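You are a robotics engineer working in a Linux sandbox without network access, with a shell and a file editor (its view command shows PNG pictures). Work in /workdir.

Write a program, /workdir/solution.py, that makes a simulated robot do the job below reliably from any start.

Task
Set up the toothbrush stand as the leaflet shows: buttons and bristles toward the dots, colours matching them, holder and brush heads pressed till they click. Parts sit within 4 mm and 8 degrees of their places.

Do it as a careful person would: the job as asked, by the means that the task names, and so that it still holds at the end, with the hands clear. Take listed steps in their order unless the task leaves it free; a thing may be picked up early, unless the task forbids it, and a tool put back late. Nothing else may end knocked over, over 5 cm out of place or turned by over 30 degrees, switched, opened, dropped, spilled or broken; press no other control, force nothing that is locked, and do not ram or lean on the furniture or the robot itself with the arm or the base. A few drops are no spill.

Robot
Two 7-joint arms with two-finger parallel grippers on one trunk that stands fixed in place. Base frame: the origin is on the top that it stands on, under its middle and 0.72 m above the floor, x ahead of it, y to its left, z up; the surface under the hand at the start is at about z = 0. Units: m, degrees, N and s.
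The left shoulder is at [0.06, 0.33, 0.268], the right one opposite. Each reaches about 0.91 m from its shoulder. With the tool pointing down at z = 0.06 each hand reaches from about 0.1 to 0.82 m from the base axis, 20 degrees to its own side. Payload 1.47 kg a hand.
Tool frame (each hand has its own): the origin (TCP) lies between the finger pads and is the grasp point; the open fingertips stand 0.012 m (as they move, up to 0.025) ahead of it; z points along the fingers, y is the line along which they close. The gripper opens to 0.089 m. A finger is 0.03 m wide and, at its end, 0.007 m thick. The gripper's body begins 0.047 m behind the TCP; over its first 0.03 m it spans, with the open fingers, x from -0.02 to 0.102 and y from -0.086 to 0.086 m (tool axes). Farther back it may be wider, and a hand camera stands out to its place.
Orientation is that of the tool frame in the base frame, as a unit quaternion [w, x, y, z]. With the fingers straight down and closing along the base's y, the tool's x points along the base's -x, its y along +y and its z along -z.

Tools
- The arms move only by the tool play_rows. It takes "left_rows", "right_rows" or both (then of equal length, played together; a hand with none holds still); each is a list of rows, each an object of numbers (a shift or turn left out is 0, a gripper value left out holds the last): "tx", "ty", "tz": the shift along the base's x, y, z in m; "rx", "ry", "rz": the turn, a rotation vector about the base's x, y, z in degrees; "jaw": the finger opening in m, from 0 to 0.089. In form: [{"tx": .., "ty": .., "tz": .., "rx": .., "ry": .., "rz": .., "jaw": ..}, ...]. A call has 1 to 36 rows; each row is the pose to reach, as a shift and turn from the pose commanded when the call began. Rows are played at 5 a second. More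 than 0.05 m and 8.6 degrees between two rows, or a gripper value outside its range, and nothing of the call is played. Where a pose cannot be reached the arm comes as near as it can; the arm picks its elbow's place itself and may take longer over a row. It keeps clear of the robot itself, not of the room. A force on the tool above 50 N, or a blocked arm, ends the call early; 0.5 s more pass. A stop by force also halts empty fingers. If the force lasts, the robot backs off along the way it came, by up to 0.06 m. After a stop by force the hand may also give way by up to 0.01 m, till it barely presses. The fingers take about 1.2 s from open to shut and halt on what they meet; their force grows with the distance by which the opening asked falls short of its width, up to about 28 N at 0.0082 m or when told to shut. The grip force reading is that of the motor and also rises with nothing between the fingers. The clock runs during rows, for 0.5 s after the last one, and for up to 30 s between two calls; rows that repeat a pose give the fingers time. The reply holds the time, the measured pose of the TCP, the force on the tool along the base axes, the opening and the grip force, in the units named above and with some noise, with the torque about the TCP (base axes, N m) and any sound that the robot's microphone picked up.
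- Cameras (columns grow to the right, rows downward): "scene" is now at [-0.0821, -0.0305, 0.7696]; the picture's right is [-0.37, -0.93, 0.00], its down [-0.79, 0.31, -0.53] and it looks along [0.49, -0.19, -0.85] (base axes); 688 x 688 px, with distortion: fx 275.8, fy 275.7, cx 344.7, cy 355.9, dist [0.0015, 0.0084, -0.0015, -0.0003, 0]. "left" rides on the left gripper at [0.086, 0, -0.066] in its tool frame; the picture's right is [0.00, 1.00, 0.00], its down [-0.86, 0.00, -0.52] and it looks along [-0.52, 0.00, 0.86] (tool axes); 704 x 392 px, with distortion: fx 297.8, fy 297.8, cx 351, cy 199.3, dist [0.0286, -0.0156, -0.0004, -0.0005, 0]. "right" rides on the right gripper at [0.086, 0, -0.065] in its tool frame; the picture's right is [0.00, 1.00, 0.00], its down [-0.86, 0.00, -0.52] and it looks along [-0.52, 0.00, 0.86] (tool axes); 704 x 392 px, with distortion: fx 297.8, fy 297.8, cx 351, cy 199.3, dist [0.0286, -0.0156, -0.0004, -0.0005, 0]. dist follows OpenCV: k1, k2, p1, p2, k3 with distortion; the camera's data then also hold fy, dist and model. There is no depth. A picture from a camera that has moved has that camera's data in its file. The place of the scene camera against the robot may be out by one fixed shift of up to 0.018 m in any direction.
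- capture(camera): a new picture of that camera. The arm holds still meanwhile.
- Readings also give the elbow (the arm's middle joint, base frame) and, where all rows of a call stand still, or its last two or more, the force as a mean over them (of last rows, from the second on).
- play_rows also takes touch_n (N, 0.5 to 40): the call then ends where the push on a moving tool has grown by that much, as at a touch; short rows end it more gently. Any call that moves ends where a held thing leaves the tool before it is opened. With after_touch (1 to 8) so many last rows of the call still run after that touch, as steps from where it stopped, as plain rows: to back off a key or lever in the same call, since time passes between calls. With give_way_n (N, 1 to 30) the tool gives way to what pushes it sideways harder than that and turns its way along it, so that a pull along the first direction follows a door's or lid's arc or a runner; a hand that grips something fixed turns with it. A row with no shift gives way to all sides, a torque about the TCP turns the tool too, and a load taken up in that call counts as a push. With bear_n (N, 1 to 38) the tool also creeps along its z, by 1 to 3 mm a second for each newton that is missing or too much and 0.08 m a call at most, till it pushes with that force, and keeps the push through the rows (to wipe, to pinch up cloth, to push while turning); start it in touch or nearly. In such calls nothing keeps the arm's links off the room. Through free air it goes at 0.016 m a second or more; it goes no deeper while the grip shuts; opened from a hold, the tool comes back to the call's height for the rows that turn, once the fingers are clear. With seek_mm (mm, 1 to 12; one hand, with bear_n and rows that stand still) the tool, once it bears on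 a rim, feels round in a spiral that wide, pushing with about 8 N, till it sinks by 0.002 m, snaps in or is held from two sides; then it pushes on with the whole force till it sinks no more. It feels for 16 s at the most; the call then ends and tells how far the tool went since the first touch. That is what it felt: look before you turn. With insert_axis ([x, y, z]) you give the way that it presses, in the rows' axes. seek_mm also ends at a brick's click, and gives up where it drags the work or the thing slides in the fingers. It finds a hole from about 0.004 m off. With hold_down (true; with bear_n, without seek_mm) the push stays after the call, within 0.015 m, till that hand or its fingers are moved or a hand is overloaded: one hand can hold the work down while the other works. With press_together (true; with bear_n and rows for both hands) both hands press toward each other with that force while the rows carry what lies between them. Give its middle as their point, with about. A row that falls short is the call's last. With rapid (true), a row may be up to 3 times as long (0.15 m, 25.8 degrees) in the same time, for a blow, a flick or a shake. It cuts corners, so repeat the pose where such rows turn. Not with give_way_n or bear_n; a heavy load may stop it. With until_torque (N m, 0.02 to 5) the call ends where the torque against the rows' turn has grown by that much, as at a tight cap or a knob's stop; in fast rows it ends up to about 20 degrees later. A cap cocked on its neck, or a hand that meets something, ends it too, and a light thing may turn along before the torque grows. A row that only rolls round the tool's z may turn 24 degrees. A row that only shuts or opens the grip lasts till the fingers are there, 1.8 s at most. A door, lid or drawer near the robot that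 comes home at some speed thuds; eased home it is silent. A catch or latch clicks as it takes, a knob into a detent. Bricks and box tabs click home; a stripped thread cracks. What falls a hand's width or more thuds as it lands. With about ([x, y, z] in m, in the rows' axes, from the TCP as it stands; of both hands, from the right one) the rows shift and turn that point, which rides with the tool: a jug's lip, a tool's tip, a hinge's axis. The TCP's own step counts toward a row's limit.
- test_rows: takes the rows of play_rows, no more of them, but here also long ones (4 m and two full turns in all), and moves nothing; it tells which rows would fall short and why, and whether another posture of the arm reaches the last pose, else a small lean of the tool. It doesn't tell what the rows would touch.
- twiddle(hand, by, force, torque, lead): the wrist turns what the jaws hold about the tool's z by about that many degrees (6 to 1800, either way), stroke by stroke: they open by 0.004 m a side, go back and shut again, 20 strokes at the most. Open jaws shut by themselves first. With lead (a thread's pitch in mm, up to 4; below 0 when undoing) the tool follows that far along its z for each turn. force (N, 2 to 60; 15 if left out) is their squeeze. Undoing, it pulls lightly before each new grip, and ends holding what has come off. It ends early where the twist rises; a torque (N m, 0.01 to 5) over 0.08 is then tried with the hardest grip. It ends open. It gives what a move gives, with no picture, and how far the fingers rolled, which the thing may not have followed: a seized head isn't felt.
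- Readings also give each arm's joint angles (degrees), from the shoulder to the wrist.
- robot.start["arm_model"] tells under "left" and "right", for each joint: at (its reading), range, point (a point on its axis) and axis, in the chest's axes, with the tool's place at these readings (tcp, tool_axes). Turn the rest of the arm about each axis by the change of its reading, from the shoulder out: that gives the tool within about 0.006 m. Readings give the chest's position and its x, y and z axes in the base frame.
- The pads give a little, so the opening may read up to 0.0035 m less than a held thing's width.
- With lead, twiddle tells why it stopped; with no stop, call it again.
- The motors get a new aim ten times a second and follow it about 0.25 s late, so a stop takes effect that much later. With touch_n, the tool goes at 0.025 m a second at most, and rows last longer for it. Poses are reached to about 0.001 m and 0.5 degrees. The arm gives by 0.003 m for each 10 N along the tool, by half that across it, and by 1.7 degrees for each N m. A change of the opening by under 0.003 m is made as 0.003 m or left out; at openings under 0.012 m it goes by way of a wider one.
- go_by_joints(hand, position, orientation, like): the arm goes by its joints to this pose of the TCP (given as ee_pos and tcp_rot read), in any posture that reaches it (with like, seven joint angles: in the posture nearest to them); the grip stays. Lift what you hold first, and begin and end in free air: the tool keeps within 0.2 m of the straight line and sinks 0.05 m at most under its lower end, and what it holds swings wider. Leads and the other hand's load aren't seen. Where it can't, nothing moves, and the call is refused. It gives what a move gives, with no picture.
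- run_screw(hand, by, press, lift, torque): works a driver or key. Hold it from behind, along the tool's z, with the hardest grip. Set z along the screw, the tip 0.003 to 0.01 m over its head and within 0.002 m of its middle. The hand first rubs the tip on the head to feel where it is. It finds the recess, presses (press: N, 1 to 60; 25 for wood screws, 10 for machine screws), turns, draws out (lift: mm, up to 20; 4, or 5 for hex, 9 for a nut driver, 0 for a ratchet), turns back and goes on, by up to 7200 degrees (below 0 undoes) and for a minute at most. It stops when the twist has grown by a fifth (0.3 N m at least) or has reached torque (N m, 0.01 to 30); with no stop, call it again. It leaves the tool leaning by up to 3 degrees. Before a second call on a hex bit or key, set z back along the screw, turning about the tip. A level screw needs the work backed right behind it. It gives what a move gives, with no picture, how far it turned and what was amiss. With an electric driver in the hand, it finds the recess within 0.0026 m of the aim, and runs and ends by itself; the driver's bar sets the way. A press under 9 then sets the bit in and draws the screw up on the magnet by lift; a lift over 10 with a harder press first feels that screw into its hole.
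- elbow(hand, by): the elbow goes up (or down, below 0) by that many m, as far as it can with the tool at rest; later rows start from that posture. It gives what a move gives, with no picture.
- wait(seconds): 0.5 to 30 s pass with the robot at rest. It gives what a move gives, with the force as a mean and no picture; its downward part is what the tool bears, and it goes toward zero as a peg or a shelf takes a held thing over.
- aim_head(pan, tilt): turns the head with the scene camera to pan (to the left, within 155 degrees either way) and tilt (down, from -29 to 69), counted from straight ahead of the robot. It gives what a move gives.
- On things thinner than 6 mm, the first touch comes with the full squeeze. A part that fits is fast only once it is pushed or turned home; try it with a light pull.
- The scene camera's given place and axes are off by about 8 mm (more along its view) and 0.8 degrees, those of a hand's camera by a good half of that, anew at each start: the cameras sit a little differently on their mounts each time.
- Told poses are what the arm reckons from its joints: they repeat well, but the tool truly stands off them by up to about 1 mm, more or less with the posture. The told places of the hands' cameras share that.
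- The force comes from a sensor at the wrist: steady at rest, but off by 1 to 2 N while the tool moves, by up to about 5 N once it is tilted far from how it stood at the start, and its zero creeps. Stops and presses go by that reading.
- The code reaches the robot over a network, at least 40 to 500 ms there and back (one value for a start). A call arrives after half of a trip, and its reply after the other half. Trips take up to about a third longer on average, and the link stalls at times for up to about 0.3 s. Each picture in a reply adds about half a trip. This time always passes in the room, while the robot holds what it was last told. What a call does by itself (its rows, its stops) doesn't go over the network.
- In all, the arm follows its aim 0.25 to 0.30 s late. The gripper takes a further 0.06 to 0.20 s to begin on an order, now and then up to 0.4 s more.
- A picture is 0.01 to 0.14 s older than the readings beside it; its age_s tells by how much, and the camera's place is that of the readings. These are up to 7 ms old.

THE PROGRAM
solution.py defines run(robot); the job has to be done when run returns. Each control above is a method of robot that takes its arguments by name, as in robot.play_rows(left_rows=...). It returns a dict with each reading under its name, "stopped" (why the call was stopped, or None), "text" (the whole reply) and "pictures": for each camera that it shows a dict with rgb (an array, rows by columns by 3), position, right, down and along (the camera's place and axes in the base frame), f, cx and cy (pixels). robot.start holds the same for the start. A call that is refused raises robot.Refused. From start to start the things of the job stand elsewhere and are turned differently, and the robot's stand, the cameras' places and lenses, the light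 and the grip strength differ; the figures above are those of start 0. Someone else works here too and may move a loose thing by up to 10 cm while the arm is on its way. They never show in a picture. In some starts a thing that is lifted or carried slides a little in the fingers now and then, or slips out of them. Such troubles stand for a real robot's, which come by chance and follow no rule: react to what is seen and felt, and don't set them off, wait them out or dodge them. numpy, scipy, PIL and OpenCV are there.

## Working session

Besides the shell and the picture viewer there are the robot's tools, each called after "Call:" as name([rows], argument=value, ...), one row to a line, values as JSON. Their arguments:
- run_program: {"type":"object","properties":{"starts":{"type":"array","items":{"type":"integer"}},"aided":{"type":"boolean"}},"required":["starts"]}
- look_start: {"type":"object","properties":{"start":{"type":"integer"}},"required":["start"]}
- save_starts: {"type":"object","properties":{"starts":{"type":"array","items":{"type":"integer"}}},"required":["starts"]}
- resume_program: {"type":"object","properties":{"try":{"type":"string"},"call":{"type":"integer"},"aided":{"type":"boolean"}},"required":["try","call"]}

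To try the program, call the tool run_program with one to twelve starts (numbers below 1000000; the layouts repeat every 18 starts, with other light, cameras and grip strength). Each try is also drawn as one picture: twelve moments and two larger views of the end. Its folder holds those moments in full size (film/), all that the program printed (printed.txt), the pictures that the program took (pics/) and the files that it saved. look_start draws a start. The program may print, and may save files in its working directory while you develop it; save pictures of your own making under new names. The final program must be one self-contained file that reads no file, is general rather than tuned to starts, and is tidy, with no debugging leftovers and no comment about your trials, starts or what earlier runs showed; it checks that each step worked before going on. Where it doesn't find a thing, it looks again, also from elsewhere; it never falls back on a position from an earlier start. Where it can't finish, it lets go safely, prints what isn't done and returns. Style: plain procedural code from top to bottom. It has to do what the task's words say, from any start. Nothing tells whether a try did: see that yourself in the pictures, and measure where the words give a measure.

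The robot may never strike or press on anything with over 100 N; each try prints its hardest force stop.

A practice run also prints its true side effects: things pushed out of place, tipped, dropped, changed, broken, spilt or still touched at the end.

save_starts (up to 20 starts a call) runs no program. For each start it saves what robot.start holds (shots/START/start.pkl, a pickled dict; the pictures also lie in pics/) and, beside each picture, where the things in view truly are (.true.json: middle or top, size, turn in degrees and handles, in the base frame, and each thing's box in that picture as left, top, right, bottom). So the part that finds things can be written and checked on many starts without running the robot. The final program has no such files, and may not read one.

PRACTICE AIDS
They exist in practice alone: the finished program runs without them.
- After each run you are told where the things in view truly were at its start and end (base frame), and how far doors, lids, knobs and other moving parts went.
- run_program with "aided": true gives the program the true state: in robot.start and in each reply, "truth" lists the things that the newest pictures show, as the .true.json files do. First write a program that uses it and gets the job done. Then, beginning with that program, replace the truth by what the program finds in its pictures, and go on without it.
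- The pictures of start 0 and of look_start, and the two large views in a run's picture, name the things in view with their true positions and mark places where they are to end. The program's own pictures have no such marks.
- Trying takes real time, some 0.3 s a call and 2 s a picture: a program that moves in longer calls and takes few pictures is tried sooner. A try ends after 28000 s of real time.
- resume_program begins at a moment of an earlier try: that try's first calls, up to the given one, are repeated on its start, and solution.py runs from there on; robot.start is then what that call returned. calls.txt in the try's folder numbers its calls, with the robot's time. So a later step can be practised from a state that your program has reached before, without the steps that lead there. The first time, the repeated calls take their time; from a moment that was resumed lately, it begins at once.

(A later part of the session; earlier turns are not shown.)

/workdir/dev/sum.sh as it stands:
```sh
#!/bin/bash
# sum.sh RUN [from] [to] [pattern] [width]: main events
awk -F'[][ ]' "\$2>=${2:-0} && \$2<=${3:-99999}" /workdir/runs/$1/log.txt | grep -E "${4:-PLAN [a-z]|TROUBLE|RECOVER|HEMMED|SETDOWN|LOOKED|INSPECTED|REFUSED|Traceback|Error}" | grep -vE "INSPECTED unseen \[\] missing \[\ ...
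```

Call:
run_program(starts=[57,75,56,51,66,64,54,55,58,59,61,63], aided=true)

```text
start 57: the program ran to its end; ended at 1549 s after 949 calls; force stops 0; side effects: none; picture: runs/021_start57/film.png
truly, at the start (base frame, m): toothbrush base middle [0.345, -0.308, 0.013], turned 136.0 degrees; toothbrush handle middle [0.162, -0.212, 0.07], turned 118.0 degrees; colour ring middle [0.505, -0.231, 0.004], turned 66.0 degrees; bristle cover middle [0.629, -0.632, 0.013], turned -25.0 degrees; toothbrush handle middle [0.219, -0.159, 0.07], turned 138.0 degrees; colour ring middle [0.488, -0.185, 0.004], turned -19.0 degrees; toothbrush handle middle [0.125, -0.028, 0.07], turned 129.0 degrees; colour ring middle [0.383, -0.181, 0.004], turned -67.0 degrees; bristle cover middle [0.596, -0.279, 0.013], turned 75.0 degrees; toothbrush handle middle [0.139, 0.042, 0.07], turned 98.0 degrees; colour ring middle [0.665, -0.598, 0.004], turned -154.0 degrees; bristle cover middle [0.622, -0.359, 0.013], turned 90.0 degrees; tooth tumbler middle [0.29, -0.017, 0.038], turned 111.0 degrees; mint paste tube middle [0.033, -0.129, 0.056], turned 68.0 degrees; sand timer middle [-0.093, -0.127, 0.038], turned 105.0 degrees; toothbrush head middle [0.533, -0.648, 0.042], turned 132.0 degrees
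truly, at the end (base frame, m): toothbrush base middle [0.345, -0.308, 0.013], turned 136.0 degrees; toothbrush handle middle [0.302, -0.228, 0.078], turned 136.0 degrees; colour ring middle [0.427, -0.348, 0.127], turned 47.0 degrees; bristle cover middle [0.431, -0.345, 0.188], turned -43.0 degrees; toothbrush handle middle [0.428, -0.348, 0.078], turned 136.0 degrees; colour ring middle [0.386, -0.308, 0.127], turned -32.0 degrees; bristle cover middle [0.389, -0.305, 0.188], turned -43.0 degrees; toothbrush handle middle [0.386, -0.308, 0.078], turned 137.0 degrees; colour ring middle [0.343, -0.267, 0.127], turned -109.0 degrees; bristle cover middle [0.346, -0.265, 0.188], turned 137.0 degrees; toothbrush handle middle [0.344, -0.268, 0.078], turned 134.0 degrees; colour ring middle [0.302, -0.228, 0.127], turned -104.0 degrees; bristle cover middle [0.304, -0.225, 0.188], turned 137.0 degrees; tooth tumbler middle [0.381, -0.384, 0.054], turned 53.0 degrees; mint paste tube middle [0.303, -0.311, 0.082], turned -43.0 degrees; sand timer middle [0.268, -0.276, 0.058], turned -108.0 degrees
there is no free way for the left hand
The toothbrush stand is set up.

start 75: the program ran to its end; ended at 1479 s after 1023 calls; force stops 0; side effects: none; picture: runs/021_start75/film.png
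truly, at the start (base frame, m): toothbrush base middle [0.345, -0.308, 0.013], turned 136.0 degrees; toothbrush handle middle [0.162, -0.212, 0.07], turned 118.0 degrees; colour ring middle [0.505, -0.231, 0.004], turned 66.0 degrees; bristle cover middle [0.629, -0.632, 0.013], turned -25.0 degrees; toothbrush handle middle [0.219, -0.159, 0.07], turned 138.0 degrees; colour ring middle [0.488, -0.185, 0.004], turned -19.0 degrees; toothbrush handle middle [0.125, -0.028, 0.07], turned 129.0 degrees; colour ring middle [0.383, -0.181, 0.004], turned -67.0 degrees; bristle cover middle [0.596, -0.279, 0.013], turned 75.0 degrees; toothbrush handle middle [0.139, 0.042, 0.07], turned 98.0 degrees; colour ring middle [0.665, -0.598, 0.004], turned -154.0 degrees; bristle cover middle [0.622, -0.359, 0.013], turned 90.0 degrees; tooth tumbler middle [0.29, -0.017, 0.038], turned 111.0 degrees; mint paste tube middle [0.033, -0.129, 0.056], turned 68.0 degrees; sand timer middle [-0.093, -0.127, 0.038], turned 105.0 degrees; toothbrush head middle [0.533, -0.648, 0.042], turned 132.0 degrees
truly, at the end (base frame, m): toothbrush base middle [0.345, -0.308, 0.013], turned 136.0 degrees; toothbrush handle middle [0.302, -0.228, 0.078], turned 136.0 degrees; colour ring middle [0.427, -0.348, 0.127], turned 44.0 degrees; bristle cover middle [0.43, -0.345, 0.188], turned -43.0 degrees; toothbrush handle middle [0.428, -0.348, 0.078], turned 136.0 degrees; colour ring middle [0.386, -0.308, 0.127], turned -33.0 degrees; bristle cover middle [0.389, -0.305, 0.188], turned -44.0 degrees; toothbrush handle middle [0.386, -0.308, 0.078], turned 136.0 degrees; colour ring middle [0.344, -0.268, 0.127], turned -72.0 degrees; bristle cover middle [0.347, -0.265, 0.188], turned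 136.0 degrees; toothbrush handle middle [0.344, -0.268, 0.078], turned 136.0 degrees; colour ring middle [0.301, -0.228, 0.127], turned -110.0 degrees; bristle cover middle [0.305, -0.225, 0.188], turned 136.0 degrees; tooth tumbler middle [0.381, -0.384, 0.054], turned 54.0 degrees; mint paste tube middle [0.303, -0.311, 0.082], turned -44.0 degrees; sand timer middle [0.268, -0.277, 0.058], turned -128.0 degrees
the left hand was stopped on its way
the timer doesn't go into its seat
The toothbrush stand is set up.

start 56: the program ran to its end; ended at 1530 s after 899 calls; force stops 0; side effects: none; picture: runs/021_start56/film.png
truly, at the start (base frame, m): toothbrush base middle [0.288, 0.293, 0.013], turned 136.0 degrees; toothbrush handle middle [0.33, 0.081, 0.07], turned -111.0 degrees; colour ring middle [0.433, 0.288, 0.004], turned 136.0 degrees; bristle cover middle [0.403, 0.517, 0.013], turned -155.0 degrees; toothbrush handle middle [0.259, 0.083, 0.07], turned -143.0 degrees; colour ring middle [0.354, 0.408, 0.004], turned 87.0 degrees; bristle cover middle [0.347, 0.474, 0.013], turned 32.0 degrees; toothbrush handle middle [0.189, 0.024, 0.07], turned -117.0 degrees; colour ring middle [0.715, 0.277, 0.004], turned -146.0 degrees; bristle cover middle [0.642, 0.328, 0.013], turned 127.0 degrees; toothbrush handle middle [0.095, 0.013, 0.07], turned -119.0 degrees; colour ring middle [0.372, 0.364, 0.004], turned -176.0 degrees; bristle cover middle [0.664, 0.559, 0.013], turned 124.0 degrees; tooth tumbler middle [0.223, 0.181, 0.038], turned -68.0 degrees; mint paste tube middle [0.254, -0.045, 0.056], turned 77.0 degrees; sand timer middle [0.154, 0.086, 0.038], turned -138.0 degrees
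truly, at the end (base frame, m): toothbrush base middle [0.288, 0.293, 0.013], turned 136.0 degrees; toothbrush handle middle [0.328, 0.294, 0.078], turned 136.0 degrees; colour ring middle [0.37, 0.253, 0.127], turned 123.0 degrees; bristle cover middle [0.373, 0.256, 0.188], turned 136.0 degrees; toothbrush handle middle [0.37, 0.254, 0.078], turned 134.0 degrees; colour ring middle [0.328, 0.293, 0.127], turned 60.0 degrees; bristle cover middle [0.33, 0.296, 0.188], turned -44.0 degrees; toothbrush handle middle [0.286, 0.334, 0.078], turned 137.0 degrees; colour ring middle [0.285, 0.334, 0.127], turned -140.0 degrees; bristle cover middle [0.288, 0.336, 0.188], turned 137.0 degrees; toothbrush handle middle [0.244, 0.373, 0.078], turned 133.0 degrees; colour ring middle [0.244, 0.373, 0.127], turned -167.0 degrees; bristle cover middle [0.248, 0.376, 0.188], turned 136.0 degrees; tooth tumbler middle [0.323, 0.217, 0.054], turned -51.0 degrees; mint paste tube middle [0.246, 0.291, 0.082], turned 136.0 degrees; sand timer middle [0.21, 0.325, 0.058], turned -90.0 degrees
the left hand was stopped on its way
The toothbrush stand is set up.

start 51: the program ran to its end; ended at 1452 s after 852 calls; force stops 0; side effects: none; picture: runs/021_start51/film.png
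truly, at the start (base frame, m): toothbrush base middle [0.382, -0.268, 0.013], turned -43.0 degrees; toothbrush handle middle [0.542, -0.358, 0.07], turned -56.0 degrees; colour ring middle [0.119, 0.066, 0.004], turned 50.0 degrees; bristle cover middle [0.208, -0.261, 0.013], turned -174.0 degrees; toothbrush handle middle [0.601, -0.384, 0.07], turned -70.0 degrees; colour ring middle [0.141, -0.235, 0.004], turned -114.0 degrees; bristle cover middle [0.318, 0.079, 0.013], turned -106.0 degrees; toothbrush handle middle [0.571, -0.422, 0.07], turned -54.0 degrees; colour ring middle [0.118, -0.005, 0.012], turned 76.0 degrees; bristle cover middle [0.077, -0.072, 0.013], turned 44.0 degrees; toothbrush handle middle [0.652, -0.499, 0.07], turned -41.0 degrees; colour ring middle [-0.007, -0.16, 0.004], turned -54.0 degrees; bristle cover middle [0.438, -0.183, 0.013], turned -11.0 degrees; tooth tumbler middle [0.515, -0.452, 0.038], turned -136.0 degrees; mint paste tube middle [0.359, -0.576, 0.056], turned -154.0 degrees; sand timer middle [0.625, -0.533, 0.038], turned -29.0 degrees
truly, at the end (base frame, m): toothbrush base middle [0.382, -0.268, 0.013], turned -43.0 degrees; toothbrush handle middle [0.342, -0.268, 0.078], turned -44.0 degrees; colour ring middle [0.3, -0.229, 0.127], turned -6.0 degrees; bristle cover middle [0.298, -0.231, 0.188], turned 137.0 degrees; toothbrush handle middle [0.3, -0.229, 0.078], turned -44.0 degrees; colour ring middle [0.342, -0.268, 0.127], turned -133.0 degrees; bristle cover middle [0.34, -0.271, 0.188], turned 138.0 degrees; toothbrush handle middle [0.384, -0.308, 0.078], turned -43.0 degrees; colour ring middle [0.384, -0.308, 0.127], turned 29.0 degrees; bristle cover middle [0.382, -0.31, 0.188], turned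 137.0 degrees; toothbrush handle middle [0.427, -0.348, 0.078], turned -44.0 degrees; colour ring middle [0.427, -0.348, 0.127], turned 100.0 degrees; bristle cover middle [0.424, -0.349, 0.188], turned -43.0 degrees; tooth tumbler middle [0.348, -0.192, 0.054], turned -48.0 degrees; mint paste tube middle [0.424, -0.264, 0.082], turned 136.0 degrees; sand timer middle [0.461, -0.298, 0.058], turned 0.0 degrees
the right hand was stopped on its way
The toothbrush stand is set up.

start 66: the program ran to its end; ended at 1247 s after 819 calls; force stops 0; side effects: none; picture: runs/021_start66/film.png
truly, at the start (base frame, m): toothbrush base middle [0.262, -0.37, 0.013], turned -46.0 degrees; toothbrush handle middle [0.485, -0.368, 0.07], turned -66.0 degrees; colour ring middle [0.342, -0.263, 0.004], turned 123.0 degrees; toothbrush handle middle [0.437, -0.439, 0.07], turned -69.0 degrees; colour ring middle [0.376, -0.082, 0.004], turned -51.0 degrees; bristle cover middle [0.44, -0.224, 0.013], turned -41.0 degrees; toothbrush handle middle [0.643, -0.387, 0.07], turned -66.0 degrees; colour ring middle [0.372, -0.324, 0.004], turned 124.0 degrees; bristle cover middle [0.204, -0.125, 0.013], turned 45.0 degrees; toothbrush handle middle [0.634, -0.509, 0.07], turned -23.0 degrees; colour ring middle [0.364, 0.095, 0.004], turned -78.0 degrees; bristle cover middle [0.279, -0.195, 0.013], turned 157.0 degrees; tooth tumbler middle [0.535, -0.468, 0.038], turned 21.0 degrees; mint paste tube middle [0.459, -0.302, 0.056], turned -72.0 degrees; sand timer middle [0.565, -0.312, 0.038], turned 133.0 degrees; toothbrush head middle [0.162, 0.077, 0.042], turned -36.0 degrees
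truly, at the end (base frame, m): toothbrush base middle [0.262, -0.37, 0.013], turned -46.0 degrees; toothbrush handle middle [0.181, -0.328, 0.078], turned -46.0 degrees; colour ring middle [0.181, -0.327, 0.127], turned 106.0 degrees; bristle cover middle [0.179, -0.331, 0.188], turned -45.0 degrees; toothbrush handle middle [0.263, -0.41, 0.078], turned -46.0 degrees; colour ring middle [0.222, -0.37, 0.127], turned -97.0 degrees; bristle cover middle [0.22, -0.372, 0.188], turned -46.0 degrees; toothbrush handle middle [0.303, -0.452, 0.078], turned -46.0 degrees; colour ring middle [0.262, -0.41, 0.127], turned 101.0 degrees; bristle cover middle [0.261, -0.413, 0.188], turned -46.0 degrees; toothbrush handle middle [0.222, -0.369, 0.078], turned -47.0 degrees; colour ring middle [0.303, -0.452, 0.127], turned -164.0 degrees; bristle cover middle [0.301, -0.454, 0.188], turned 134.0 degrees; tooth tumbler middle [0.23, -0.292, 0.054], turned 23.0 degrees; mint paste tube middle [0.304, -0.367, 0.082], turned -46.0 degrees; sand timer middle [0.339, -0.404, 0.058], turned 123.0 degrees
the right hand was stopped on its way
the blue cover is not where it was
The toothbrush stand is set up.

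start 64: the program ran to its end; ended at 2130 s after 1160 calls; force stops 0; side effects: none; picture: runs/021_start64/film.png
truly, at the start (base frame, m): toothbrush base middle [0.385, 0.278, 0.013], turned -134.0 degrees; toothbrush handle middle [0.355, 0.078, 0.07], turned -125.0 degrees; colour ring middle [0.718, 0.317, 0.004], turned -175.0 degrees; bristle cover middle [0.508, 0.238, 0.013], turned -161.0 degrees; toothbrush handle middle [0.274, 0.126, 0.07], turned -148.0 degrees; colour ring middle [0.353, 0.429, 0.004], turned -119.0 degrees; bristle cover middle [0.321, 0.371, 0.013], turned -5.0 degrees; toothbrush handle middle [0.272, -0.045, 0.07], turned -153.0 degrees; colour ring middle [0.634, 0.344, 0.004], turned 0.0 degrees; bristle cover middle [0.524, 0.551, 0.013], turned 150.0 degrees; toothbrush handle middle [0.098, 0.033, 0.07], turned -126.0 degrees; colour ring middle [0.546, 0.452, 0.012], turned -90.0 degrees; bristle cover middle [0.214, 0.263, 0.013], turned 94.0 degrees; tooth tumbler middle [0.272, 0.413, 0.038], turned 141.0 degrees; mint paste tube middle [0.223, 0.073, 0.056], turned 24.0 degrees; toothbrush head middle [0.673, 0.491, 0.042], turned -145.0 degrees
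truly, at the end (base frame, m): toothbrush base middle [0.385, 0.278, 0.013], turned -134.0 degrees; toothbrush handle middle [0.386, 0.318, 0.078], turned -134.0 degrees; colour ring middle [0.427, 0.359, 0.127], turned -174.0 degrees; bristle cover middle [0.424, 0.362, 0.188], turned 46.0 degrees; toothbrush handle middle [0.305, 0.235, 0.078], turned -135.0 degrees; colour ring middle [0.386, 0.318, 0.127], turned -135.0 degrees; bristle cover middle [0.384, 0.32, 0.188], turned 45.0 degrees; toothbrush handle middle [0.427, 0.359, 0.078], turned -138.0 degrees; colour ring middle [0.346, 0.277, 0.127], turned -18.0 degrees; bristle cover middle [0.344, 0.279, 0.188], turned 46.0 degrees; toothbrush handle middle [0.346, 0.276, 0.078], turned -137.0 degrees; colour ring middle [0.304, 0.235, 0.127], turned -140.0 degrees; bristle cover middle [0.301, 0.237, 0.188], turned 46.0 degrees; tooth tumbler middle [0.463, 0.312, 0.054], turned 110.0 degrees; mint paste tube middle [0.388, 0.236, 0.082], turned 45.0 degrees; sand timer middle [0.354, 0.2, 0.058], turned 37.0 degrees
the fingers did not get down to the timer
the fingers did not get down to the timer
the fingers did not get down to the timer
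the left hand was stopped on its way
the left hand was stopped on its way
The toothbrush stand is set up.

start 54: the program ran to its end; ended at 1371 s after 863 calls; force stops 0; side effects: none; picture: runs/021_start54/film.png
truly, at the start (base frame, m): toothbrush base middle [0.264, -0.261, 0.013], turned 45.0 degrees; toothbrush handle middle [0.425, -0.28, 0.07], turned -43.0 degrees; colour ring middle [0.128, -0.12, 0.004], turned -154.0 degrees; bristle cover middle [0.342, 0.106, 0.013], turned -66.0 degrees; toothbrush handle middle [0.418, -0.448, 0.07], turned -51.0 degrees; colour ring middle [0.075, -0.146, 0.004], turned 169.0 degrees; bristle cover middle [0.409, -0.14, 0.013], turned -44.0 degrees; toothbrush handle middle [0.64, -0.343, 0.07], turned -13.0 degrees; colour ring middle [0.173, -0.152, 0.004], turned -30.0 degrees; bristle cover middle [0.142, 0.115, 0.013], turned 174.0 degrees; toothbrush handle middle [0.608, -0.434, 0.07], turned -40.0 degrees; colour ring middle [0.356, -0.083, 0.004], turned -17.0 degrees; bristle cover middle [0.49, -0.197, 0.013], turned 122.0 degrees; tooth tumbler middle [0.5, -0.342, 0.038], turned 130.0 degrees; mint paste tube middle [0.701, -0.389, 0.056], turned -174.0 degrees; sand timer middle [0.347, -0.525, 0.038], turned 142.0 degrees
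truly, at the end (base frame, m): toothbrush base middle [0.264, -0.261, 0.013], turned 45.0 degrees; toothbrush handle middle [0.346, -0.219, 0.078], turned 45.0 degrees; colour ring middle [0.224, -0.342, 0.127], turned 132.0 degrees; bristle cover middle [0.226, -0.345, 0.188], turned -135.0 degrees; toothbrush handle middle [0.305, -0.26, 0.078], turned 44.0 degrees; colour ring middle [0.265, -0.301, 0.127], turned 56.0 degrees; bristle cover middle [0.268, -0.304, 0.188], turned 45.0 degrees; toothbrush handle middle [0.264, -0.301, 0.078], turned 45.0 degrees; colour ring middle [0.306, -0.26, 0.127], turned -75.0 degrees; bristle cover middle [0.308, -0.263, 0.188], turned 45.0 degrees; toothbrush handle middle [0.224, -0.343, 0.078], turned 44.0 degrees; colour ring middle [0.346, -0.219, 0.127], turned -34.0 degrees; bristle cover middle [0.349, -0.222, 0.188], turned -135.0 degrees; tooth tumbler middle [0.188, -0.295, 0.054], turned 159.0 degrees; mint paste tube middle [0.262, -0.219, 0.082], turned -135.0 degrees; sand timer middle [0.298, -0.184, 0.058], turned -157.0 degrees
the right hand was stopped on its way
The toothbrush stand is set up.

start 55: the program ran to its end; ended at 1877 s after 932 calls; force stops 0; side effects: none; picture: runs/021_start55/film.png
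truly, at the start (base frame, m): toothbrush base middle [0.366, 0.19, 0.013], turned 44.0 degrees; toothbrush handle middle [0.27, 0.059, 0.07], turned -139.0 degrees; colour ring middle [0.643, 0.55, 0.004], turned 117.0 degrees; bristle cover middle [0.377, 0.577, 0.013], turned -36.0 degrees; toothbrush handle middle [0.201, 0.05, 0.07], turned -117.0 degrees; colour ring middle [0.494, 0.421, 0.004], turned -151.0 degrees; bristle cover middle [0.47, 0.46, 0.013], turned -129.0 degrees; toothbrush handle middle [0.169, -0.03, 0.07], turned -99.0 degrees; colour ring middle [0.662, 0.328, 0.004], turned 179.0 degrees; bristle cover middle [0.509, 0.644, 0.013], turned 129.0 degrees; toothbrush handle middle [0.11, 0.018, 0.07], turned -107.0 degrees; colour ring middle [0.616, 0.444, 0.012], turned 70.0 degrees; bristle cover middle [0.723, 0.322, 0.013], turned -82.0 degrees; tooth tumbler middle [0.313, 0.349, 0.038], turned -134.0 degrees; mint paste tube middle [0.249, -0.033, 0.056], turned 47.0 degrees; sand timer middle [0.288, -0.081, 0.038], turned 97.0 degrees
truly, at the end (base frame, m): toothbrush base middle [0.366, 0.19, 0.013], turned 44.0 degrees; toothbrush handle middle [0.406, 0.19, 0.078], turned 42.0 degrees; colour ring middle [0.324, 0.11, 0.127], turned 62.0 degrees; bristle cover middle [0.326, 0.107, 0.188], turned -136.0 degrees; toothbrush handle middle [0.365, 0.15, 0.078], turned 45.0 degrees; colour ring middle [0.365, 0.15, 0.127], turned 147.0 degrees; bristle cover middle [0.368, 0.147, 0.188], turned -136.0 degrees; toothbrush handle middle [0.323, 0.11, 0.078], turned 42.0 degrees; colour ring middle [0.407, 0.19, 0.127], turned -171.0 degrees; bristle cover middle [0.409, 0.187, 0.188], turned 44.0 degrees; toothbrush handle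 middle [0.448, 0.231, 0.078], turned 44.0 degrees; colour ring middle [0.448, 0.231, 0.127], turned 63.0 degrees; bristle cover middle [0.451, 0.228, 0.188], turned -136.0 degrees; tooth tumbler middle [0.289, 0.157, 0.054], turned 180.0 degrees; mint paste tube middle [0.364, 0.232, 0.082], turned 43.0 degrees; sand timer middle [0.401, 0.266, 0.058], turned -165.0 degrees
the left hand was stopped on its way
the left arm can't get out of the way
the left hand was stopped on its way
The toothbrush stand is set up.

start 58: the program ran to its end; ended at 1250 s after 714 calls; force stops 0; side effects: none; picture: runs/021_start58/film.png
truly, at the start (base frame, m): toothbrush base middle [0.287, 0.344, 0.013], turned -45.0 degrees; toothbrush handle middle [0.286, 0.171, 0.07], turned -123.0 degrees; colour ring middle [0.358, 0.562, 0.004], turned -120.0 degrees; bristle cover middle [0.637, 0.594, 0.013], turned 62.0 degrees; toothbrush handle middle [0.279, 0.084, 0.07], turned -131.0 degrees; colour ring middle [0.479, 0.558, 0.004], turned 54.0 degrees; bristle cover middle [0.379, 0.481, 0.013], turned 158.0 degrees; toothbrush handle middle [0.207, 0.068, 0.07], turned -150.0 degrees; colour ring middle [0.408, 0.38, 0.004], turned -25.0 degrees; bristle cover middle [0.727, 0.285, 0.013], turned 127.0 degrees; toothbrush handle middle [0.095, -0.023, 0.07], turned -162.0 degrees; colour ring middle [0.339, 0.458, 0.004], turned -39.0 degrees; bristle cover middle [0.675, 0.361, 0.013], turned -82.0 degrees; tooth tumbler middle [0.434, 0.191, 0.038], turned 88.0 degrees; mint paste tube middle [0.242, 0.119, 0.056], turned 36.0 degrees; sand timer middle [0.135, 0.231, 0.038], turned 42.0 degrees
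truly, at the end (base frame, m): toothbrush base middle [0.288, 0.344, 0.013], turned -45.0 degrees; toothbrush handle middle [0.288, 0.304, 0.078], turned -46.0 degrees; colour ring middle [0.207, 0.386, 0.127], turned -131.0 degrees; bristle cover middle [0.205, 0.384, 0.188], turned 135.0 degrees; toothbrush handle middle [0.248, 0.345, 0.078], turned -45.0 degrees; colour ring middle [0.247, 0.345, 0.127], turned 24.0 degrees; bristle cover middle [0.245, 0.343, 0.188], turned 135.0 degrees; toothbrush handle middle [0.329, 0.263, 0.078], turned -46.0 degrees; colour ring middle [0.288, 0.304, 0.127], turned -39.0 degrees; bristle cover middle [0.287, 0.301, 0.188], turned 135.0 degrees; toothbrush handle middle [0.207, 0.386, 0.078], turned -44.0 degrees; colour ring middle [0.329, 0.263, 0.127], turned -83.0 degrees; bristle cover middle [0.327, 0.26, 0.188], turned -45.0 degrees; tooth tumbler middle [0.255, 0.422, 0.054], turned 134.0 degrees; mint paste tube middle [0.329, 0.346, 0.082], turned 135.0 degrees; sand timer middle [0.365, 0.311, 0.058], turned 98.0 degrees
The toothbrush stand is set up.

start 59: the program ran to its end; ended at 1498 s after 850 calls; force stops 0; side effects: none; picture: runs/021_start59/film.png
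truly, at the start (base frame, m): toothbrush base middle [0.367, -0.283, 0.013], turned 137.0 degrees; toothbrush handle middle [0.478, -0.422, 0.07], turned -28.0 degrees; colour ring middle [0.36, 0.093, 0.004], turned -16.0 degrees; bristle cover middle [0.092, -0.25, 0.013], turned 166.0 degrees; toothbrush handle middle [0.434, -0.452, 0.07], turned -41.0 degrees; colour ring middle [0.09, 0.05, 0.004], turned 90.0 degrees; bristle cover middle [0.084, -0.109, 0.013], turned 123.0 degrees; toothbrush handle middle [0.546, -0.379, 0.07], turned -61.0 degrees; colour ring middle [0.29, -0.022, 0.004], turned 152.0 degrees; bristle cover middle [0.323, -0.38, 0.013], turned -93.0 degrees; toothbrush handle middle [0.581, -0.521, 0.07], turned -76.0 degrees; colour ring middle [0.218, -0.288, 0.004], turned 61.0 degrees; bristle cover middle [0.256, 0.035, 0.013], turned -75.0 degrees; tooth tumbler middle [0.794, -0.422, 0.038], turned -153.0 degrees; mint paste tube middle [0.691, -0.376, 0.056], turned 90.0 degrees; sand timer middle [0.44, -0.206, 0.038], turned 159.0 degrees
truly, at the end (base frame, m): toothbrush base middle [0.367, -0.283, 0.013], turned 137.0 degrees; toothbrush handle middle [0.45, -0.321, 0.078], turned 137.0 degrees; colour ring middle [0.451, -0.321, 0.127], turned -79.0 degrees; bristle cover middle [0.453, -0.319, 0.188], turned -43.0 degrees; toothbrush handle middle [0.407, -0.282, 0.078], turned 136.0 degrees; colour ring middle [0.408, -0.282, 0.127], turned 21.0 degrees; bristle cover middle [0.411, -0.279, 0.188], turned 137.0 degrees; toothbrush handle middle [0.365, -0.243, 0.078], turned 136.0 degrees; colour ring middle [0.364, -0.243, 0.127], turned 116.0 degrees; bristle cover middle [0.368, -0.24, 0.188], turned -43.0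 degrees; toothbrush handle middle [0.322, -0.203, 0.078], turned 137.0 degrees; colour ring middle [0.322, -0.203, 0.127], turned 66.0 degrees; bristle cover middle [0.325, -0.2, 0.188], turned -43.0 degrees; tooth tumbler middle [0.403, -0.358, 0.054], turned -152.0 degrees; mint paste tube middle [0.324, -0.287, 0.082], turned 136.0 degrees; sand timer middle [0.289, -0.252, 0.058], turned 171.0 degrees
the purple cover is not where it was
The toothbrush stand is set up.

start 61: the program ran to its end; ended at 1687 s after 908 calls; force stops 0; side effects: none; picture: runs/021_start61/film.png
truly, at the start (base frame, m): toothbrush base middle [0.371, 0.265, 0.013], turned -135.0 degrees; toothbrush handle middle [0.168, 0.165, 0.07], turned -114.0 degrees; colour ring middle [0.437, 0.564, 0.004], turned 149.0 degrees; bristle cover middle [0.684, 0.308, 0.013], turned 25.0 degrees; toothbrush handle middle [0.259, 0.048, 0.07], turned -112.0 degrees; colour ring middle [0.712, 0.432, 0.004], turned 117.0 degrees; bristle cover middle [0.394, 0.548, 0.013], turned 151.0 degrees; toothbrush handle middle [0.233, 0.13, 0.07], turned -129.0 degrees; colour ring middle [0.206, 0.308, 0.004], turned -158.0 degrees; bristle cover middle [0.727, 0.382, 0.013], turned -112.0 degrees; toothbrush handle middle [0.155, 0.079, 0.07], turned -121.0 degrees; colour ring middle [0.774, 0.484, 0.004], turned 23.0 degrees; bristle cover middle [0.399, 0.128, 0.013], turned -41.0 degrees; tooth tumbler middle [0.226, -0.08, 0.038], turned -41.0 degrees; mint paste tube middle [0.095, 0.231, 0.056], turned -174.0 degrees; sand timer middle [0.3, -0.031, 0.038], turned 77.0 degrees
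truly, at the end (base frame, m): toothbrush base middle [0.371, 0.265, 0.013], turned -135.0 degrees; toothbrush handle middle [0.29, 0.224, 0.078], turned -138.0 degrees; colour ring middle [0.414, 0.346, 0.127], turned 124.0 degrees; bristle cover middle [0.411, 0.348, 0.188], turned -135.0 degrees; toothbrush handle middle [0.372, 0.306, 0.078], turned -133.0 degrees; colour ring middle [0.372, 0.305, 0.127], turned 108.0 degrees; bristle cover middle [0.37, 0.307, 0.188], turned 46.0 degrees; toothbrush handle middle [0.413, 0.347, 0.078], turned -135.0 degrees; colour ring middle [0.332, 0.264, 0.127], turned -177.0 degrees; bristle cover middle [0.33, 0.267, 0.188], turned -135.0 degrees; toothbrush handle middle [0.332, 0.265, 0.078], turned -138.0 degrees; colour ring middle [0.29, 0.224, 0.127], turned -13.0 degrees; bristle cover middle [0.288, 0.226, 0.188], turned -135.0 degrees; tooth tumbler middle [0.449, 0.298, 0.054], turned 19.0 degrees; mint paste tube middle [0.373, 0.224, 0.082], turned 44.0 degrees; sand timer middle [0.338, 0.188, 0.058], turned 107.0 degrees
the yellow cover doesn't go into its seat
The toothbrush stand is set up.

start 63: the program ran to its end; ended at 1225 s after 737 calls; force stops 0; side effects: none; picture: runs/021_start63/film.png
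truly, at the start (base frame, m): toothbrush base middle [0.388, 0.254, 0.013], turned -135.0 degrees; toothbrush handle middle [0.29, 0.075, 0.07], turned -147.0 degrees; colour ring middle [0.717, 0.407, 0.004], turned -125.0 degrees; bristle cover middle [0.704, 0.513, 0.013], turned 169.0 degrees; toothbrush handle middle [0.232, 0.117, 0.07], turned -133.0 degrees; colour ring middle [0.644, 0.38, 0.004], turned -36.0 degrees; bristle cover middle [0.489, 0.54, 0.013], turned -103.0 degrees; toothbrush handle middle [0.278, -0.028, 0.07], turned -153.0 degrees; colour ring middle [0.272, 0.507, 0.004], turned -126.0 degrees; bristle cover middle [0.301, 0.42, 0.013], turned -37.0 degrees; toothbrush handle middle [0.073, 0.035, 0.07], turned -165.0 degrees; colour ring middle [0.557, 0.623, 0.004], turned -88.0 degrees; bristle cover middle [0.379, 0.592, 0.013], turned -156.0 degrees; tooth tumbler middle [0.162, 0.144, 0.038], turned -76.0 degrees; mint paste tube middle [0.201, -0.032, 0.056], turned 122.0 degrees; sand timer middle [0.198, 0.271, 0.038], turned -48.0 degrees
truly, at the end (base frame, m): toothbrush base middle [0.388, 0.254, 0.013], turned -135.0 degrees; toothbrush handle middle [0.43, 0.335, 0.078], turned -135.0 degrees; colour ring middle [0.43, 0.336, 0.127], turned -132.0 degrees; bristle cover middle [0.429, 0.338, 0.188], turned -135.0 degrees; toothbrush handle middle [0.348, 0.253, 0.078], turned -134.0 degrees; colour ring middle [0.39, 0.294, 0.127], turned -39.0 degrees; bristle cover middle [0.387, 0.297, 0.188], turned -135.0 degrees; toothbrush handle middle [0.389, 0.294, 0.078], turned -134.0 degrees; colour ring middle [0.348, 0.253, 0.127], turned 177.0 degrees; bristle cover middle [0.347, 0.255, 0.188], turned -135.0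 degrees; toothbrush handle middle [0.307, 0.212, 0.078], turned -135.0 degrees; colour ring middle [0.307, 0.212, 0.127], turned -144.0 degrees; bristle cover middle [0.304, 0.214, 0.188], turned -136.0 degrees; tooth tumbler middle [0.466, 0.287, 0.054], turned -18.0 degrees; mint paste tube middle [0.391, 0.212, 0.082], turned -135.0 degrees; sand timer middle [0.356, 0.176, 0.058], turned -58.0 degrees
The toothbrush stand is set up.
```

```bash
cd /workdir; grep -H "leant\|blocked\|REFUSED" runs/021_*/log.txt | sed "s/  */ /g" | cut -c1-200 | head; for r in runs/021_*; do echo "== $r joints $(grep -c JOINTS $r/log.txt)"; grep -B1 "TROUBLE in \(travel\|take\|insert\)" $r/log.txt | grep -v "^--" | grep -v "no free way\|test (" | grep "  [lr] n\|TROUBLE" | sed "s/  */ /g; s/\[ /[/g; s/the commanded pose is now the measured one//; s/F \[[^]]*\]//" | cut -c1-210 | head -12; done
```

```text
runs/021_start75/log.txt:[236 347s] l n9 [ 103.6 -140.6 206.5] F [-0.1, 1.3, 0.0] jaw 50.8/0.1 [ 72 2 13 118 0 60 -80] stopped in row 1 (left hand): the arm was blocked (hand on the other arm); the co
== runs/021_start51 joints 99
[336 556s] r n11 [630.3 -478.1 197.6]  jaw 14.4/0.0 [-12 24 -3 90 1 65 25] stopped in row 4 (right hand): the held thing left the tool;  
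[336 556s] TROUBLE in travel : the right hand was stopped on its way
== runs/021_start54 joints 102
[150 238s] r n12 [544. -412.4 217.6]  jaw 36.8/0.0 [-11 5 1 113 0 62 22] stopped in row 7 (right hand): the held thing left the tool;  {'heard': 'thud'}
[150 238s] TROUBLE in travel : the right hand was stopped on its way
== runs/021_start55 joints 106
[288 535s] l n16 [96.2 103. 222. ]  jaw 14.4/0.1 [77 -52 3 158 3 73 -27] stopped in row 5 (left hand): the held thing left the tool;  
[288 535s] TROUBLE in travel : the left hand was stopped on its way
[383 738s] l n12 [184.8 -77.8 177.7]  jaw 43.2/0.0 [70 49 6 63 -4 128 2] 
[639 1267s] l n3 [244.9 254.4 231.4]  jaw 1.9/0.1 stopped in row 3 (left hand): the held thing left the tool;  {'heard': 'thud'}
[639 1267s] TROUBLE in travel : the left hand was stopped on its way
== runs/021_start56 joints 98
[658 1104s] l n21 [413.8 352.5 170.8]  jaw 2.1/0.1 [-16 -19 12 146 5 53 127] stopped in row 6 (left hand): the held thing left the tool;  
[658 1104s] TROUBLE in travel : the left hand was stopped on its way
== runs/021_start57 joints 185
== runs/021_start58 joints 72
== runs/021_start59 joints 94
[791 1388s] TROUBLE in take : the purple cover is not where it was
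== runs/021_start61 joints 94
[807 1499s] TROUBLE in insert : the yellow cover doesn't go into its seat
== runs/021_start63 joints 78
== runs/021_start64 joints 103
[198 355s] l n10 {'touch_n': 5} [155.3 383.6 105.5]  jaw 36.7/0.0 {'left hand out of reach, approached as far as the arm can': "row 4 (row 4: the arm would meet the robot's body; short by 0.007 m and 0.0 degree
[198 355s] TROUBLE in take : the fingers did not get down to the timer
[223 396s] l n10 {'touch_n': 5} [155.1 382.1 103. ]  jaw 37.3/0.1 {'left hand out of reach, approached as far as the arm can': "row 4 (row 4: the arm would meet the robot's body; short by 0.006 m and 0.0 degree
[223 396s] TROUBLE in take : the fingers did not get down to the timer
[225 400s] l n8 [155. 382. 163.4]  jaw 51.1/0.1 [-36 -46 -1 164 3 91 7] 
[256 437s] l n10 {'touch_n': 5} [158.3 388. 97.4]  jaw 36.7/0.1 {'left hand out of reach, approached as far as the arm can': "row 5 (row 5: the arm would meet the robot's body; short by 0.005 m and 0.0 degrees)
[256 437s] TROUBLE in take : the fingers did not get down to the timer
[714 1236s] l n6 [345.8 277.1 230.1]  jaw 2.0/0.0 [8 -36 2 148 2 68 -36] stopped in row 4 (left hand): the held thing left the tool;  {'heard': 'thud'}
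[714 1236s] TROUBLE in travel : the left hand was stopped on its way
[963 1760s] l n21 [258.8 306.7 270.8]  jaw 7.6/0.0 [18 -59 -7 153 -6 86 -30] stopped in row 21 (left hand): the held thing left the tool;  {'heard': 'thud'}
[963 1760s] TROUBLE in travel : the left hand was stopped on its way
== runs/021_start66 joints 94
[110 167s] r n9 [124.9 -263. 107.4]  jaw 35.6/0.1 [42 -34 8 169 2 81 -5] {'right hand out of reach, approached as far as the arm can': "row 6 (row 6: the arm would meet the robot's body; short by 0.038 m and 0.
[110 167s] TROUBLE in travel : the right hand was stopped on its way
[676 1037s] TROUBLE in take : the blue cover is not where it was
== runs/021_start75 joints 182
[234 345s] l n1 JOINTS [103.9 -142.2 208. ]  jaw 36.7/0.1 [72 2 13 118 0 60 -80] 
[234 345s] TROUBLE in travel : the left hand was stopped on its way
[242 359s] l n6 [259.2 346.8 450.2]  jaw 50.8/0.0 [0 -46 -2 116 -1 110 143] 
[349 497s] TROUBLE in insert : the timer doesn't go into its seat
```

```bash
cd /workdir; f(){ awk -F'[][ ]' "\$2>=$2 && \$2<=$3" runs/$1/log.txt | grep -v " fit " | sed "s/  */ /g; s/\[ /[/g; s/the commanded pose is now the measured one//; s/F \[[^]]*\]//" | cut -c1-${4:-250}; }; echo == 75; f 021_start75 196 246; echo == 57; bash dev/sum.sh 021_start57 0 400
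```

```text
== 75
[196 274s] r n16 {'touch_n': 5} [287.2 -296.2 69.5]  jaw 46.1/23.8 stopped in row 8 (right hand): touch; 
[197 275s] r n13 {'touch_n': 5} [287.2 -296.1 68.5]  jaw 46.1/23.4 stopped in row 4 (right hand): touch; 
[197 275s] LOWER 5N left 9.1 side [-0. 0.] 
[198 278s] r n16 {'touch_n': 22} [287.3 -296.2 59.2]  jaw 46.1/23.2 stopped in row 12 (right hand): touch; {'heard': 'snap'}
[198 278s] LOWER 22N left -0.2 side [0.1 -0.1] snap
[199 279s] r n2 [287.3 -296.2 59.2]  jaw 60.1/0.1 
[200 281s] r n6 [286.7 -296.3 89. ]  jaw 60.1/0.0 [8 -38 1 174 1 43 52] 
[201 281s] look right
[201 281s] SET holder [50. 30.8 11.8] y0.0 t0.1
[201 281s] INSPECT
[203 282s] r n1 JOINTS [287.1 -295.9 129.7]  jaw 60.1/0.1 [8 -45 1 171 1 54 52] 
[204 283s] r n1 JOINTS [287.1 -295.9 129.5]  jaw 60.1/0.2 [8 -45 1 170 1 54 52] 
[205 284s] r n1 JOINTS [311.8 -291.9 155.3]  jaw 60.1/0.1 [6 -40 3 164 2 57 50] 
[206 285s] r n1 [311.8 -291.8 155.1]  jaw 88.9/0.2 
[207 288s] r n10 [339.9 -331.3 287.9]  jaw 88.9/0.0 [-13 -41 9 141 6 79 99] 
[208 289s] r n1 JOINTS [339.9 -331.2 287.6]  jaw 88.9/0.0 [-3 -40 2 141 1 78 104] 
[209 290s] r n6 [320.6 -393.1 288.1]  jaw 88.9/0.1 [-8 -40 5 142 -11 82 104] 
[210 290s] look right
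[212 294s] r n16 [367. -314.9 287.1]  jaw 88.9/0.1 [20 -35 -13 138 -8 77 26] 
[213 296s] r n1 JOINTS [366.7 -314.9 286.9]  jaw 88.9/0.1 [3 -34 0 138 0 76 19] 
[214 297s] r n6 [428.9 -332.1 287.5]  jaw 88.9/0.0 [2 -33 0 141 -5 58 20] 
[215 297s] look right
[217 301s] r n16 [350.8 -286. 287.5]  jaw 88.9/0.1 [25 -38 -13 139 -8 78 -57] 
[218 302s] r n1 JOINTS [351. -286. 287.9]  jaw 88.9/0.1 [12 -37 -2 139 -1 77 -64] 
[219 304s] r n6 [368.3 -224.2 287.5]  jaw 88.9/0.0 [16 -37 -5 142 11 68 -66] 
[220 304s] look right
[220 304s] review: missing []
[220 304s] INSPECTED unseen [] missing []
[220 304s] PLAN timer 465 None
[223 322s] r n13 [439.7 -467.6 358.1]  jaw 88.9/0.0 [-7 -14 -11 110 -3 84 -28] 
[224 323s] r n1 JOINTS [439.5 -467.4 358.4]  jaw 88.9/0.1 [-27 -14 6 110 2 84 -32] 
[225 326s] r n8 [415.9 -681.8 420.2]  jaw 88.9/0.1 [-39 8 -6 75 1 97 0] 
[226 327s] r n5 [416.1 -681.7 420.1]  jaw 88.9/0.1 [-39 8 -6 75 1 97 0] 
[228 327s] PLAN timer 120 left w23 cost3.3 pick[48 -108 8 77 -30] place[64 -71 10 107 -30]
[228 327s] TAKE timer [-92.3 -127.3 -0. ] y-16.6 t0.0
[230 337s] l n20 [368. 150.1 354.9]  jaw 36.7/0.1 [32 -23 -1 119 -1 85 54] 
[231 340s] l n16 [239. -64. 260.3]  jaw 36.7/0.0 [56 -8 9 120 2 68 -35] 
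[232 341s] l n1 JOINTS [239.5 -63.7 260.4]  jaw 36.7/0.0 [62 -8 3 120 1 68 -34] 
[233 344s] l n13 [103.5 -142.4 207.8]  jaw 36.7/0.0 [72 2 13 118 0 60 -80] {'left hand out of reach, approached as far as the arm can': 'row 9 (row 9: the arm would meet the other arm; short by 0.018 m and 7.0 degrees)'}
[234 345s] l n1 JOINTS [103.9 -142.2 208. ]  jaw 36.7/0.1 [72 2 13 118 0 60 -80] 
[234 345s] TROUBLE in travel : the left hand was stopped on its way
[234 345s] RECOVER
[235 346s] l n2 [103.6 -140.9 206.8]  jaw 50.4/0.0 
[236 347s] l n9 [103.6 -140.6 206.5]  jaw 50.8/0.1 [72 2 13 118 0 60 -80] stopped in row 1 (left hand): the arm was blocked (hand on the other arm);  
[239 351s] l n17 [299.5 0.6 289.9]  jaw 50.8/0.0 [51 -14 3 121 1 72 -6] 
[240 354s] l n14 [372.6 194.6 373.5]  jaw 50.8/0.0 [26 -26 -2 118 -1 88 72] 
[241 358s] l n13 [338.4 353.8 450.4]  jaw 50.8/0.1 [0 -32 -3 109 -1 103 142] 
[242 359s] l n6 [259.2 346.8 450.2]  jaw 50.8/0.0 [0 -46 -2 116 -1 110 143] 
[243 359s] TROUBLE in travel : there is no free way for the right hand
[244 359s] TROUBLE in travel : there is no free way for the right hand
[245 359s] TROUBLE in travel : there is no free way for the right hand
[246 359s] TROUBLE in travel : there is no free way for the right hand
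== 57
[106 150s] HEMMED ['red cover'] 1
[108 150s] PLAN red cover 6124 right w20 cost4.7 pick[20 -19 3 204 12] place[51 64 3 180 12]
[139 218s] SETDOWN red cover [285. 135. 0.] y64.2 t0.0
[172 270s] LOOKED missing []
[174 270s] PLAN holder 5 right w46 cost2.5 pick[45 37 5 179 0] place[23 8 6 128 0]
[222 346s] PLAN timer 484 None
[230 367s] PLAN timer 115 left w23 cost3.9 pick[48 -108 8 80 -36] place[64 -71 10 105 -36]
[246 400s] TROUBLE in travel : there is no free way for the left hand
[246 400s] RECOVER
[248 404s] SETDOWN timer [450. -30. 0.] y167.3 t0.0
[281 464s] LOOKED missing []
[283 464s] PLAN timer 374 right w23 cost1.2 pick[49 38 8 189 12] place[21 14 10 194 12]
[311 510s] PLAN tube 7 right w11 cost2.5 pick[20 98 11 160 24] place[24 5 14 145 24]
[367 594s] PLAN tumbler 418 right w57 cost0.2 pick[39 54 8 170 0] place[32 -10 9 176 0]
```

```bash
cd /workdir; echo == 75; bash dev/sum.sh 021_start75 246 420 "PLAN [a-z]|TROUBLE|RECOVER|SETDOWN|LOOKED|GRIP|LOWER|lined|FOUND|SET "; echo == 61;  bash dev/sum.sh 021_start61 720 860 "PLAN [a-z]|TROUBLE|RECOVER|SETDOWN|LOOKED|GRIP|LOWER|FOUND|SET "
```

```text
== 75
[246 359s] TROUBLE in travel : there is no free way for the right hand
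[247 359s] TROUBLE in travel : there is no free way for the right hand
[248 359s] TROUBLE in travel : there is no free way for the right hand
[261 372s] TROUBLE in travel : there is no free way for the left hand
[265 372s] TROUBLE in travel : there is no free way for the left hand
[266 372s] TROUBLE in travel : there is no free way for the left hand
[267 372s] TROUBLE in travel : there is no free way for the left hand
[271 372s] TROUBLE in travel : there is no free way for the left hand
[271 372s] LOOKED missing []
[278 386s] PLAN timer 452 None
[280 386s] PLAN timer 79 left w23 cost3.8 pick[48 -108 8 89 -36] place[64 -71 10 121 -36]
[292 426s] GRIP timer d[-5.1 0.3 -5.2] r[0.1 -6.1 0.1] s1.00
[298 435s] GRIP timer d[0.2 -0. 0.1] r[0. 0. 0.] s0.83
[300 438s] lined d[0.2 -0.2 -0.1] r[-0.1 -0.2 0.1]
[302 441s] LOWER 5N left 28.7 side [0.3 -0.1] snap
[304 443s] GRIP timer d[0.4 0. -0.2] r[0. 0.1 0. ] s0.95
[306 446s] lined d[0.4 0. -0.1] r[-0.1 -0.2 0. ]
[308 448s] LOWER 5N left 29.0 side [0.1 0.2] snap
[310 450s] GRIP timer d[0.1 0. -0. ] r[0. 0. 0.] s0.95
[312 452s] lined d[-0.2 0.1 -0.2] r[-0.3 -0.2 0.2]
[313 454s] LOWER 5N left 29.1 side [-0.4 -0.6] snap
[315 455s] GRIP timer d[0.1 0. -0. ] r[0. 0. 0.] s0.93
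[319 461s] lined d[0.6 0. -0.3] r[-0.1 -0.1 0. ]
[321 464s] LOWER 5N left 29.1 side [0.6 0.9] snap
[323 465s] GRIP timer d[0.1 -0. -0. ] r[-0. 0. -0.] s0.97
[325 468s] lined d[0.4 0.4 0.9] r[-0.1 -0.1 0.1]
[326 469s] LOWER 5N left 29.6 side [-1.8 0. ] snap
[328 471s] GRIP timer d[0.1 0. -0. ] r[-0. 0. -0.] s0.93
[334 479s] lined d[0.2 -0. 0. ] r[-0.1 -0.1 0.1]
[335 480s] LOWER 5N left 29.5 side [1.2 -0.7] snap
[337 482s] GRIP timer d[0. 0. -0.] r[-0. 0. -0.] s0.97
[341 488s] lined d[0.1 -0.1 0.5] r[-0.1 -0.1 0.1]
[342 489s] LOWER 5N left 29.6 side [-0.7 -2. ] snap
[344 490s] GRIP timer d[0. -0. -0.] r[-0. -0. -0.] s0.97
[348 496s] lined d[-0.3 0.2 0.1] r[-0.1 -0.1 0. ]
[349 497s] LOWER 5N left 29.1 side [1.2 1.8] snap
[349 497s] TROUBLE in insert : the timer doesn't go into its seat
[349 497s] RECOVER
[351 499s] SETDOWN timer [450. -30. 0.] y137.3 t0.0
[356 509s] GRIP timer d[0. -0. -0.] r[-0. -0. -0.] s1.00
[359 515s] LOWER 3N left 22.1 side [-0.1 -0.2] snap
[384 553s] FOUND timer s0.79 m0.55 [456.6 -33.9 0. ] y27.7 t0.0 up1.00; missing [] cpu2
[384 553s] LOOKED missing []
[386 553s] PLAN timer 374 right w23 cost1.2 pick[49 37 8 172 12] place[21 15 10 169 12]
[396 571s] GRIP timer d[-0.4 0.6 0.2] r[0. 0.1 -0. ] s0.86
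[402 580s] GRIP timer d[-0. -0. 0.1] r[0. 0.1 -0. ] s0.86
[404 582s] lined d[0.2 -0.1 -0.1] r[-0. 0.1 0.1]
[405 587s] LOWER 5N left -0.5 side [-0.5 -0.1] snap
[408 591s] SET timer [78.1 31.1 19.3] y-135.1 t0.1
[410 591s] PLAN tube 7 right w11 cost2.5 pick[20 98 11 160 24] place[24 5 14 146 24]
== 61
[722 1328s] GRIP yellow cover d[-10.3 0.1 14.4] r[0. -1.5 -0. ] s0.74
[727 1338s] GRIP yellow cover d[0. -0. 0.2] r[0. -0. -0.] s0.68
[735 1355s] LOWER 5N left 9.0 side [0.2 -0.7] 
[736 1357s] LOWER 9N left 9.1 side [0.7 -0.6] 
[738 1360s] GRIP yellow cover d[-0. -0. 0.] r[0. -0. -0.] s0.67
[746 1376s] LOWER 5N left 8.9 side [1. -1.] 
[747 1378s] LOWER 9N left 8.9 side [1.2 -0.5] 
[749 1381s] GRIP yellow cover d[-0. -0. 0.] r[0. -0. -0.] s0.64
[757 1398s] LOWER 5N left 8.8 side [1.7 -1.3] 
[758 1400s] LOWER 9N left 8.8 side [1.7 -1.1] 
[760 1403s] GRIP yellow cover d[-0. -0. -0.] r[0. 0. -0.] s0.59
[766 1416s] LOWER 5N left 9.1 side [-0.7 1.1] 
[767 1418s] LOWER 9N left 9.2 side [0.1 1. ] 
[769 1421s] GRIP yellow cover d[-0. -0. 0.] r[0. -0. -0.] s0.59
[775 1435s] LOWER 5N left 8.9 side [-0.8 -1.1] 
[776 1437s] LOWER 9N left 8.9 side [-0.4 -1.1] 
[778 1439s] GRIP yellow cover d[0. -0. 0.] r[0. -0. -0.] s0.60
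[786 1457s] LOWER 5N left 8.7 side [1.3 0.6] 
[787 1459s] LOWER 9N left 8.9 side [1.9 0.8] 
[789 1462s] GRIP yellow cover d[-0. -0. 0.] r[-0. -0. -0.] s0.58
[795 1475s] LOWER 5N left 9.0 side [2.1 -1.9] 
[796 1477s] LOWER 9N left 9.0 side [2.3 -2. ] 
[798 1480s] GRIP yellow cover d[-0. -0. 0.] r[0. -0. -0.] s0.59
[806 1497s] LOWER 5N left 8.9 side [-0.9 1.8] 
[807 1499s] LOWER 9N left 8.9 side [-0.6 1.7] 
[807 1499s] TROUBLE in insert : the yellow cover doesn't go into its seat
[807 1499s] RECOVER
[809 1502s] SETDOWN yellow cover [330. 525. 0.] y35.8 t0.0
[816 1512s] GRIP yellow cover d[-0.1 -0. -0.1] r[0. 0. -0.] s0.51
[819 1522s] LOWER 3N left 5.3 side [-0.3 0.5] 
[837 1554s] FOUND yellow cover s0.99 m0.83 [336.3 516.4 0. ] y35.1 t0.0 up1.00; missing [] cpu5
[837 1554s] LOOKED missing []
[839 1554s] PLAN yellow cover 18 left w20 cost0.3 pick[33 34 3 181 0] place[28 -13 21 238 0]
[849 1579s] GRIP yellow cover d[-0.2 0.1 -0.2] r[0. 0. 0.] s1.00
[857 1591s] GRIP yellow cover d[-0.1 0. -0.1] r[-0. 0. 0.] s0.91
[860 1601s] LOWER 5N left -0.2 side [1.2 -0.2] 
```

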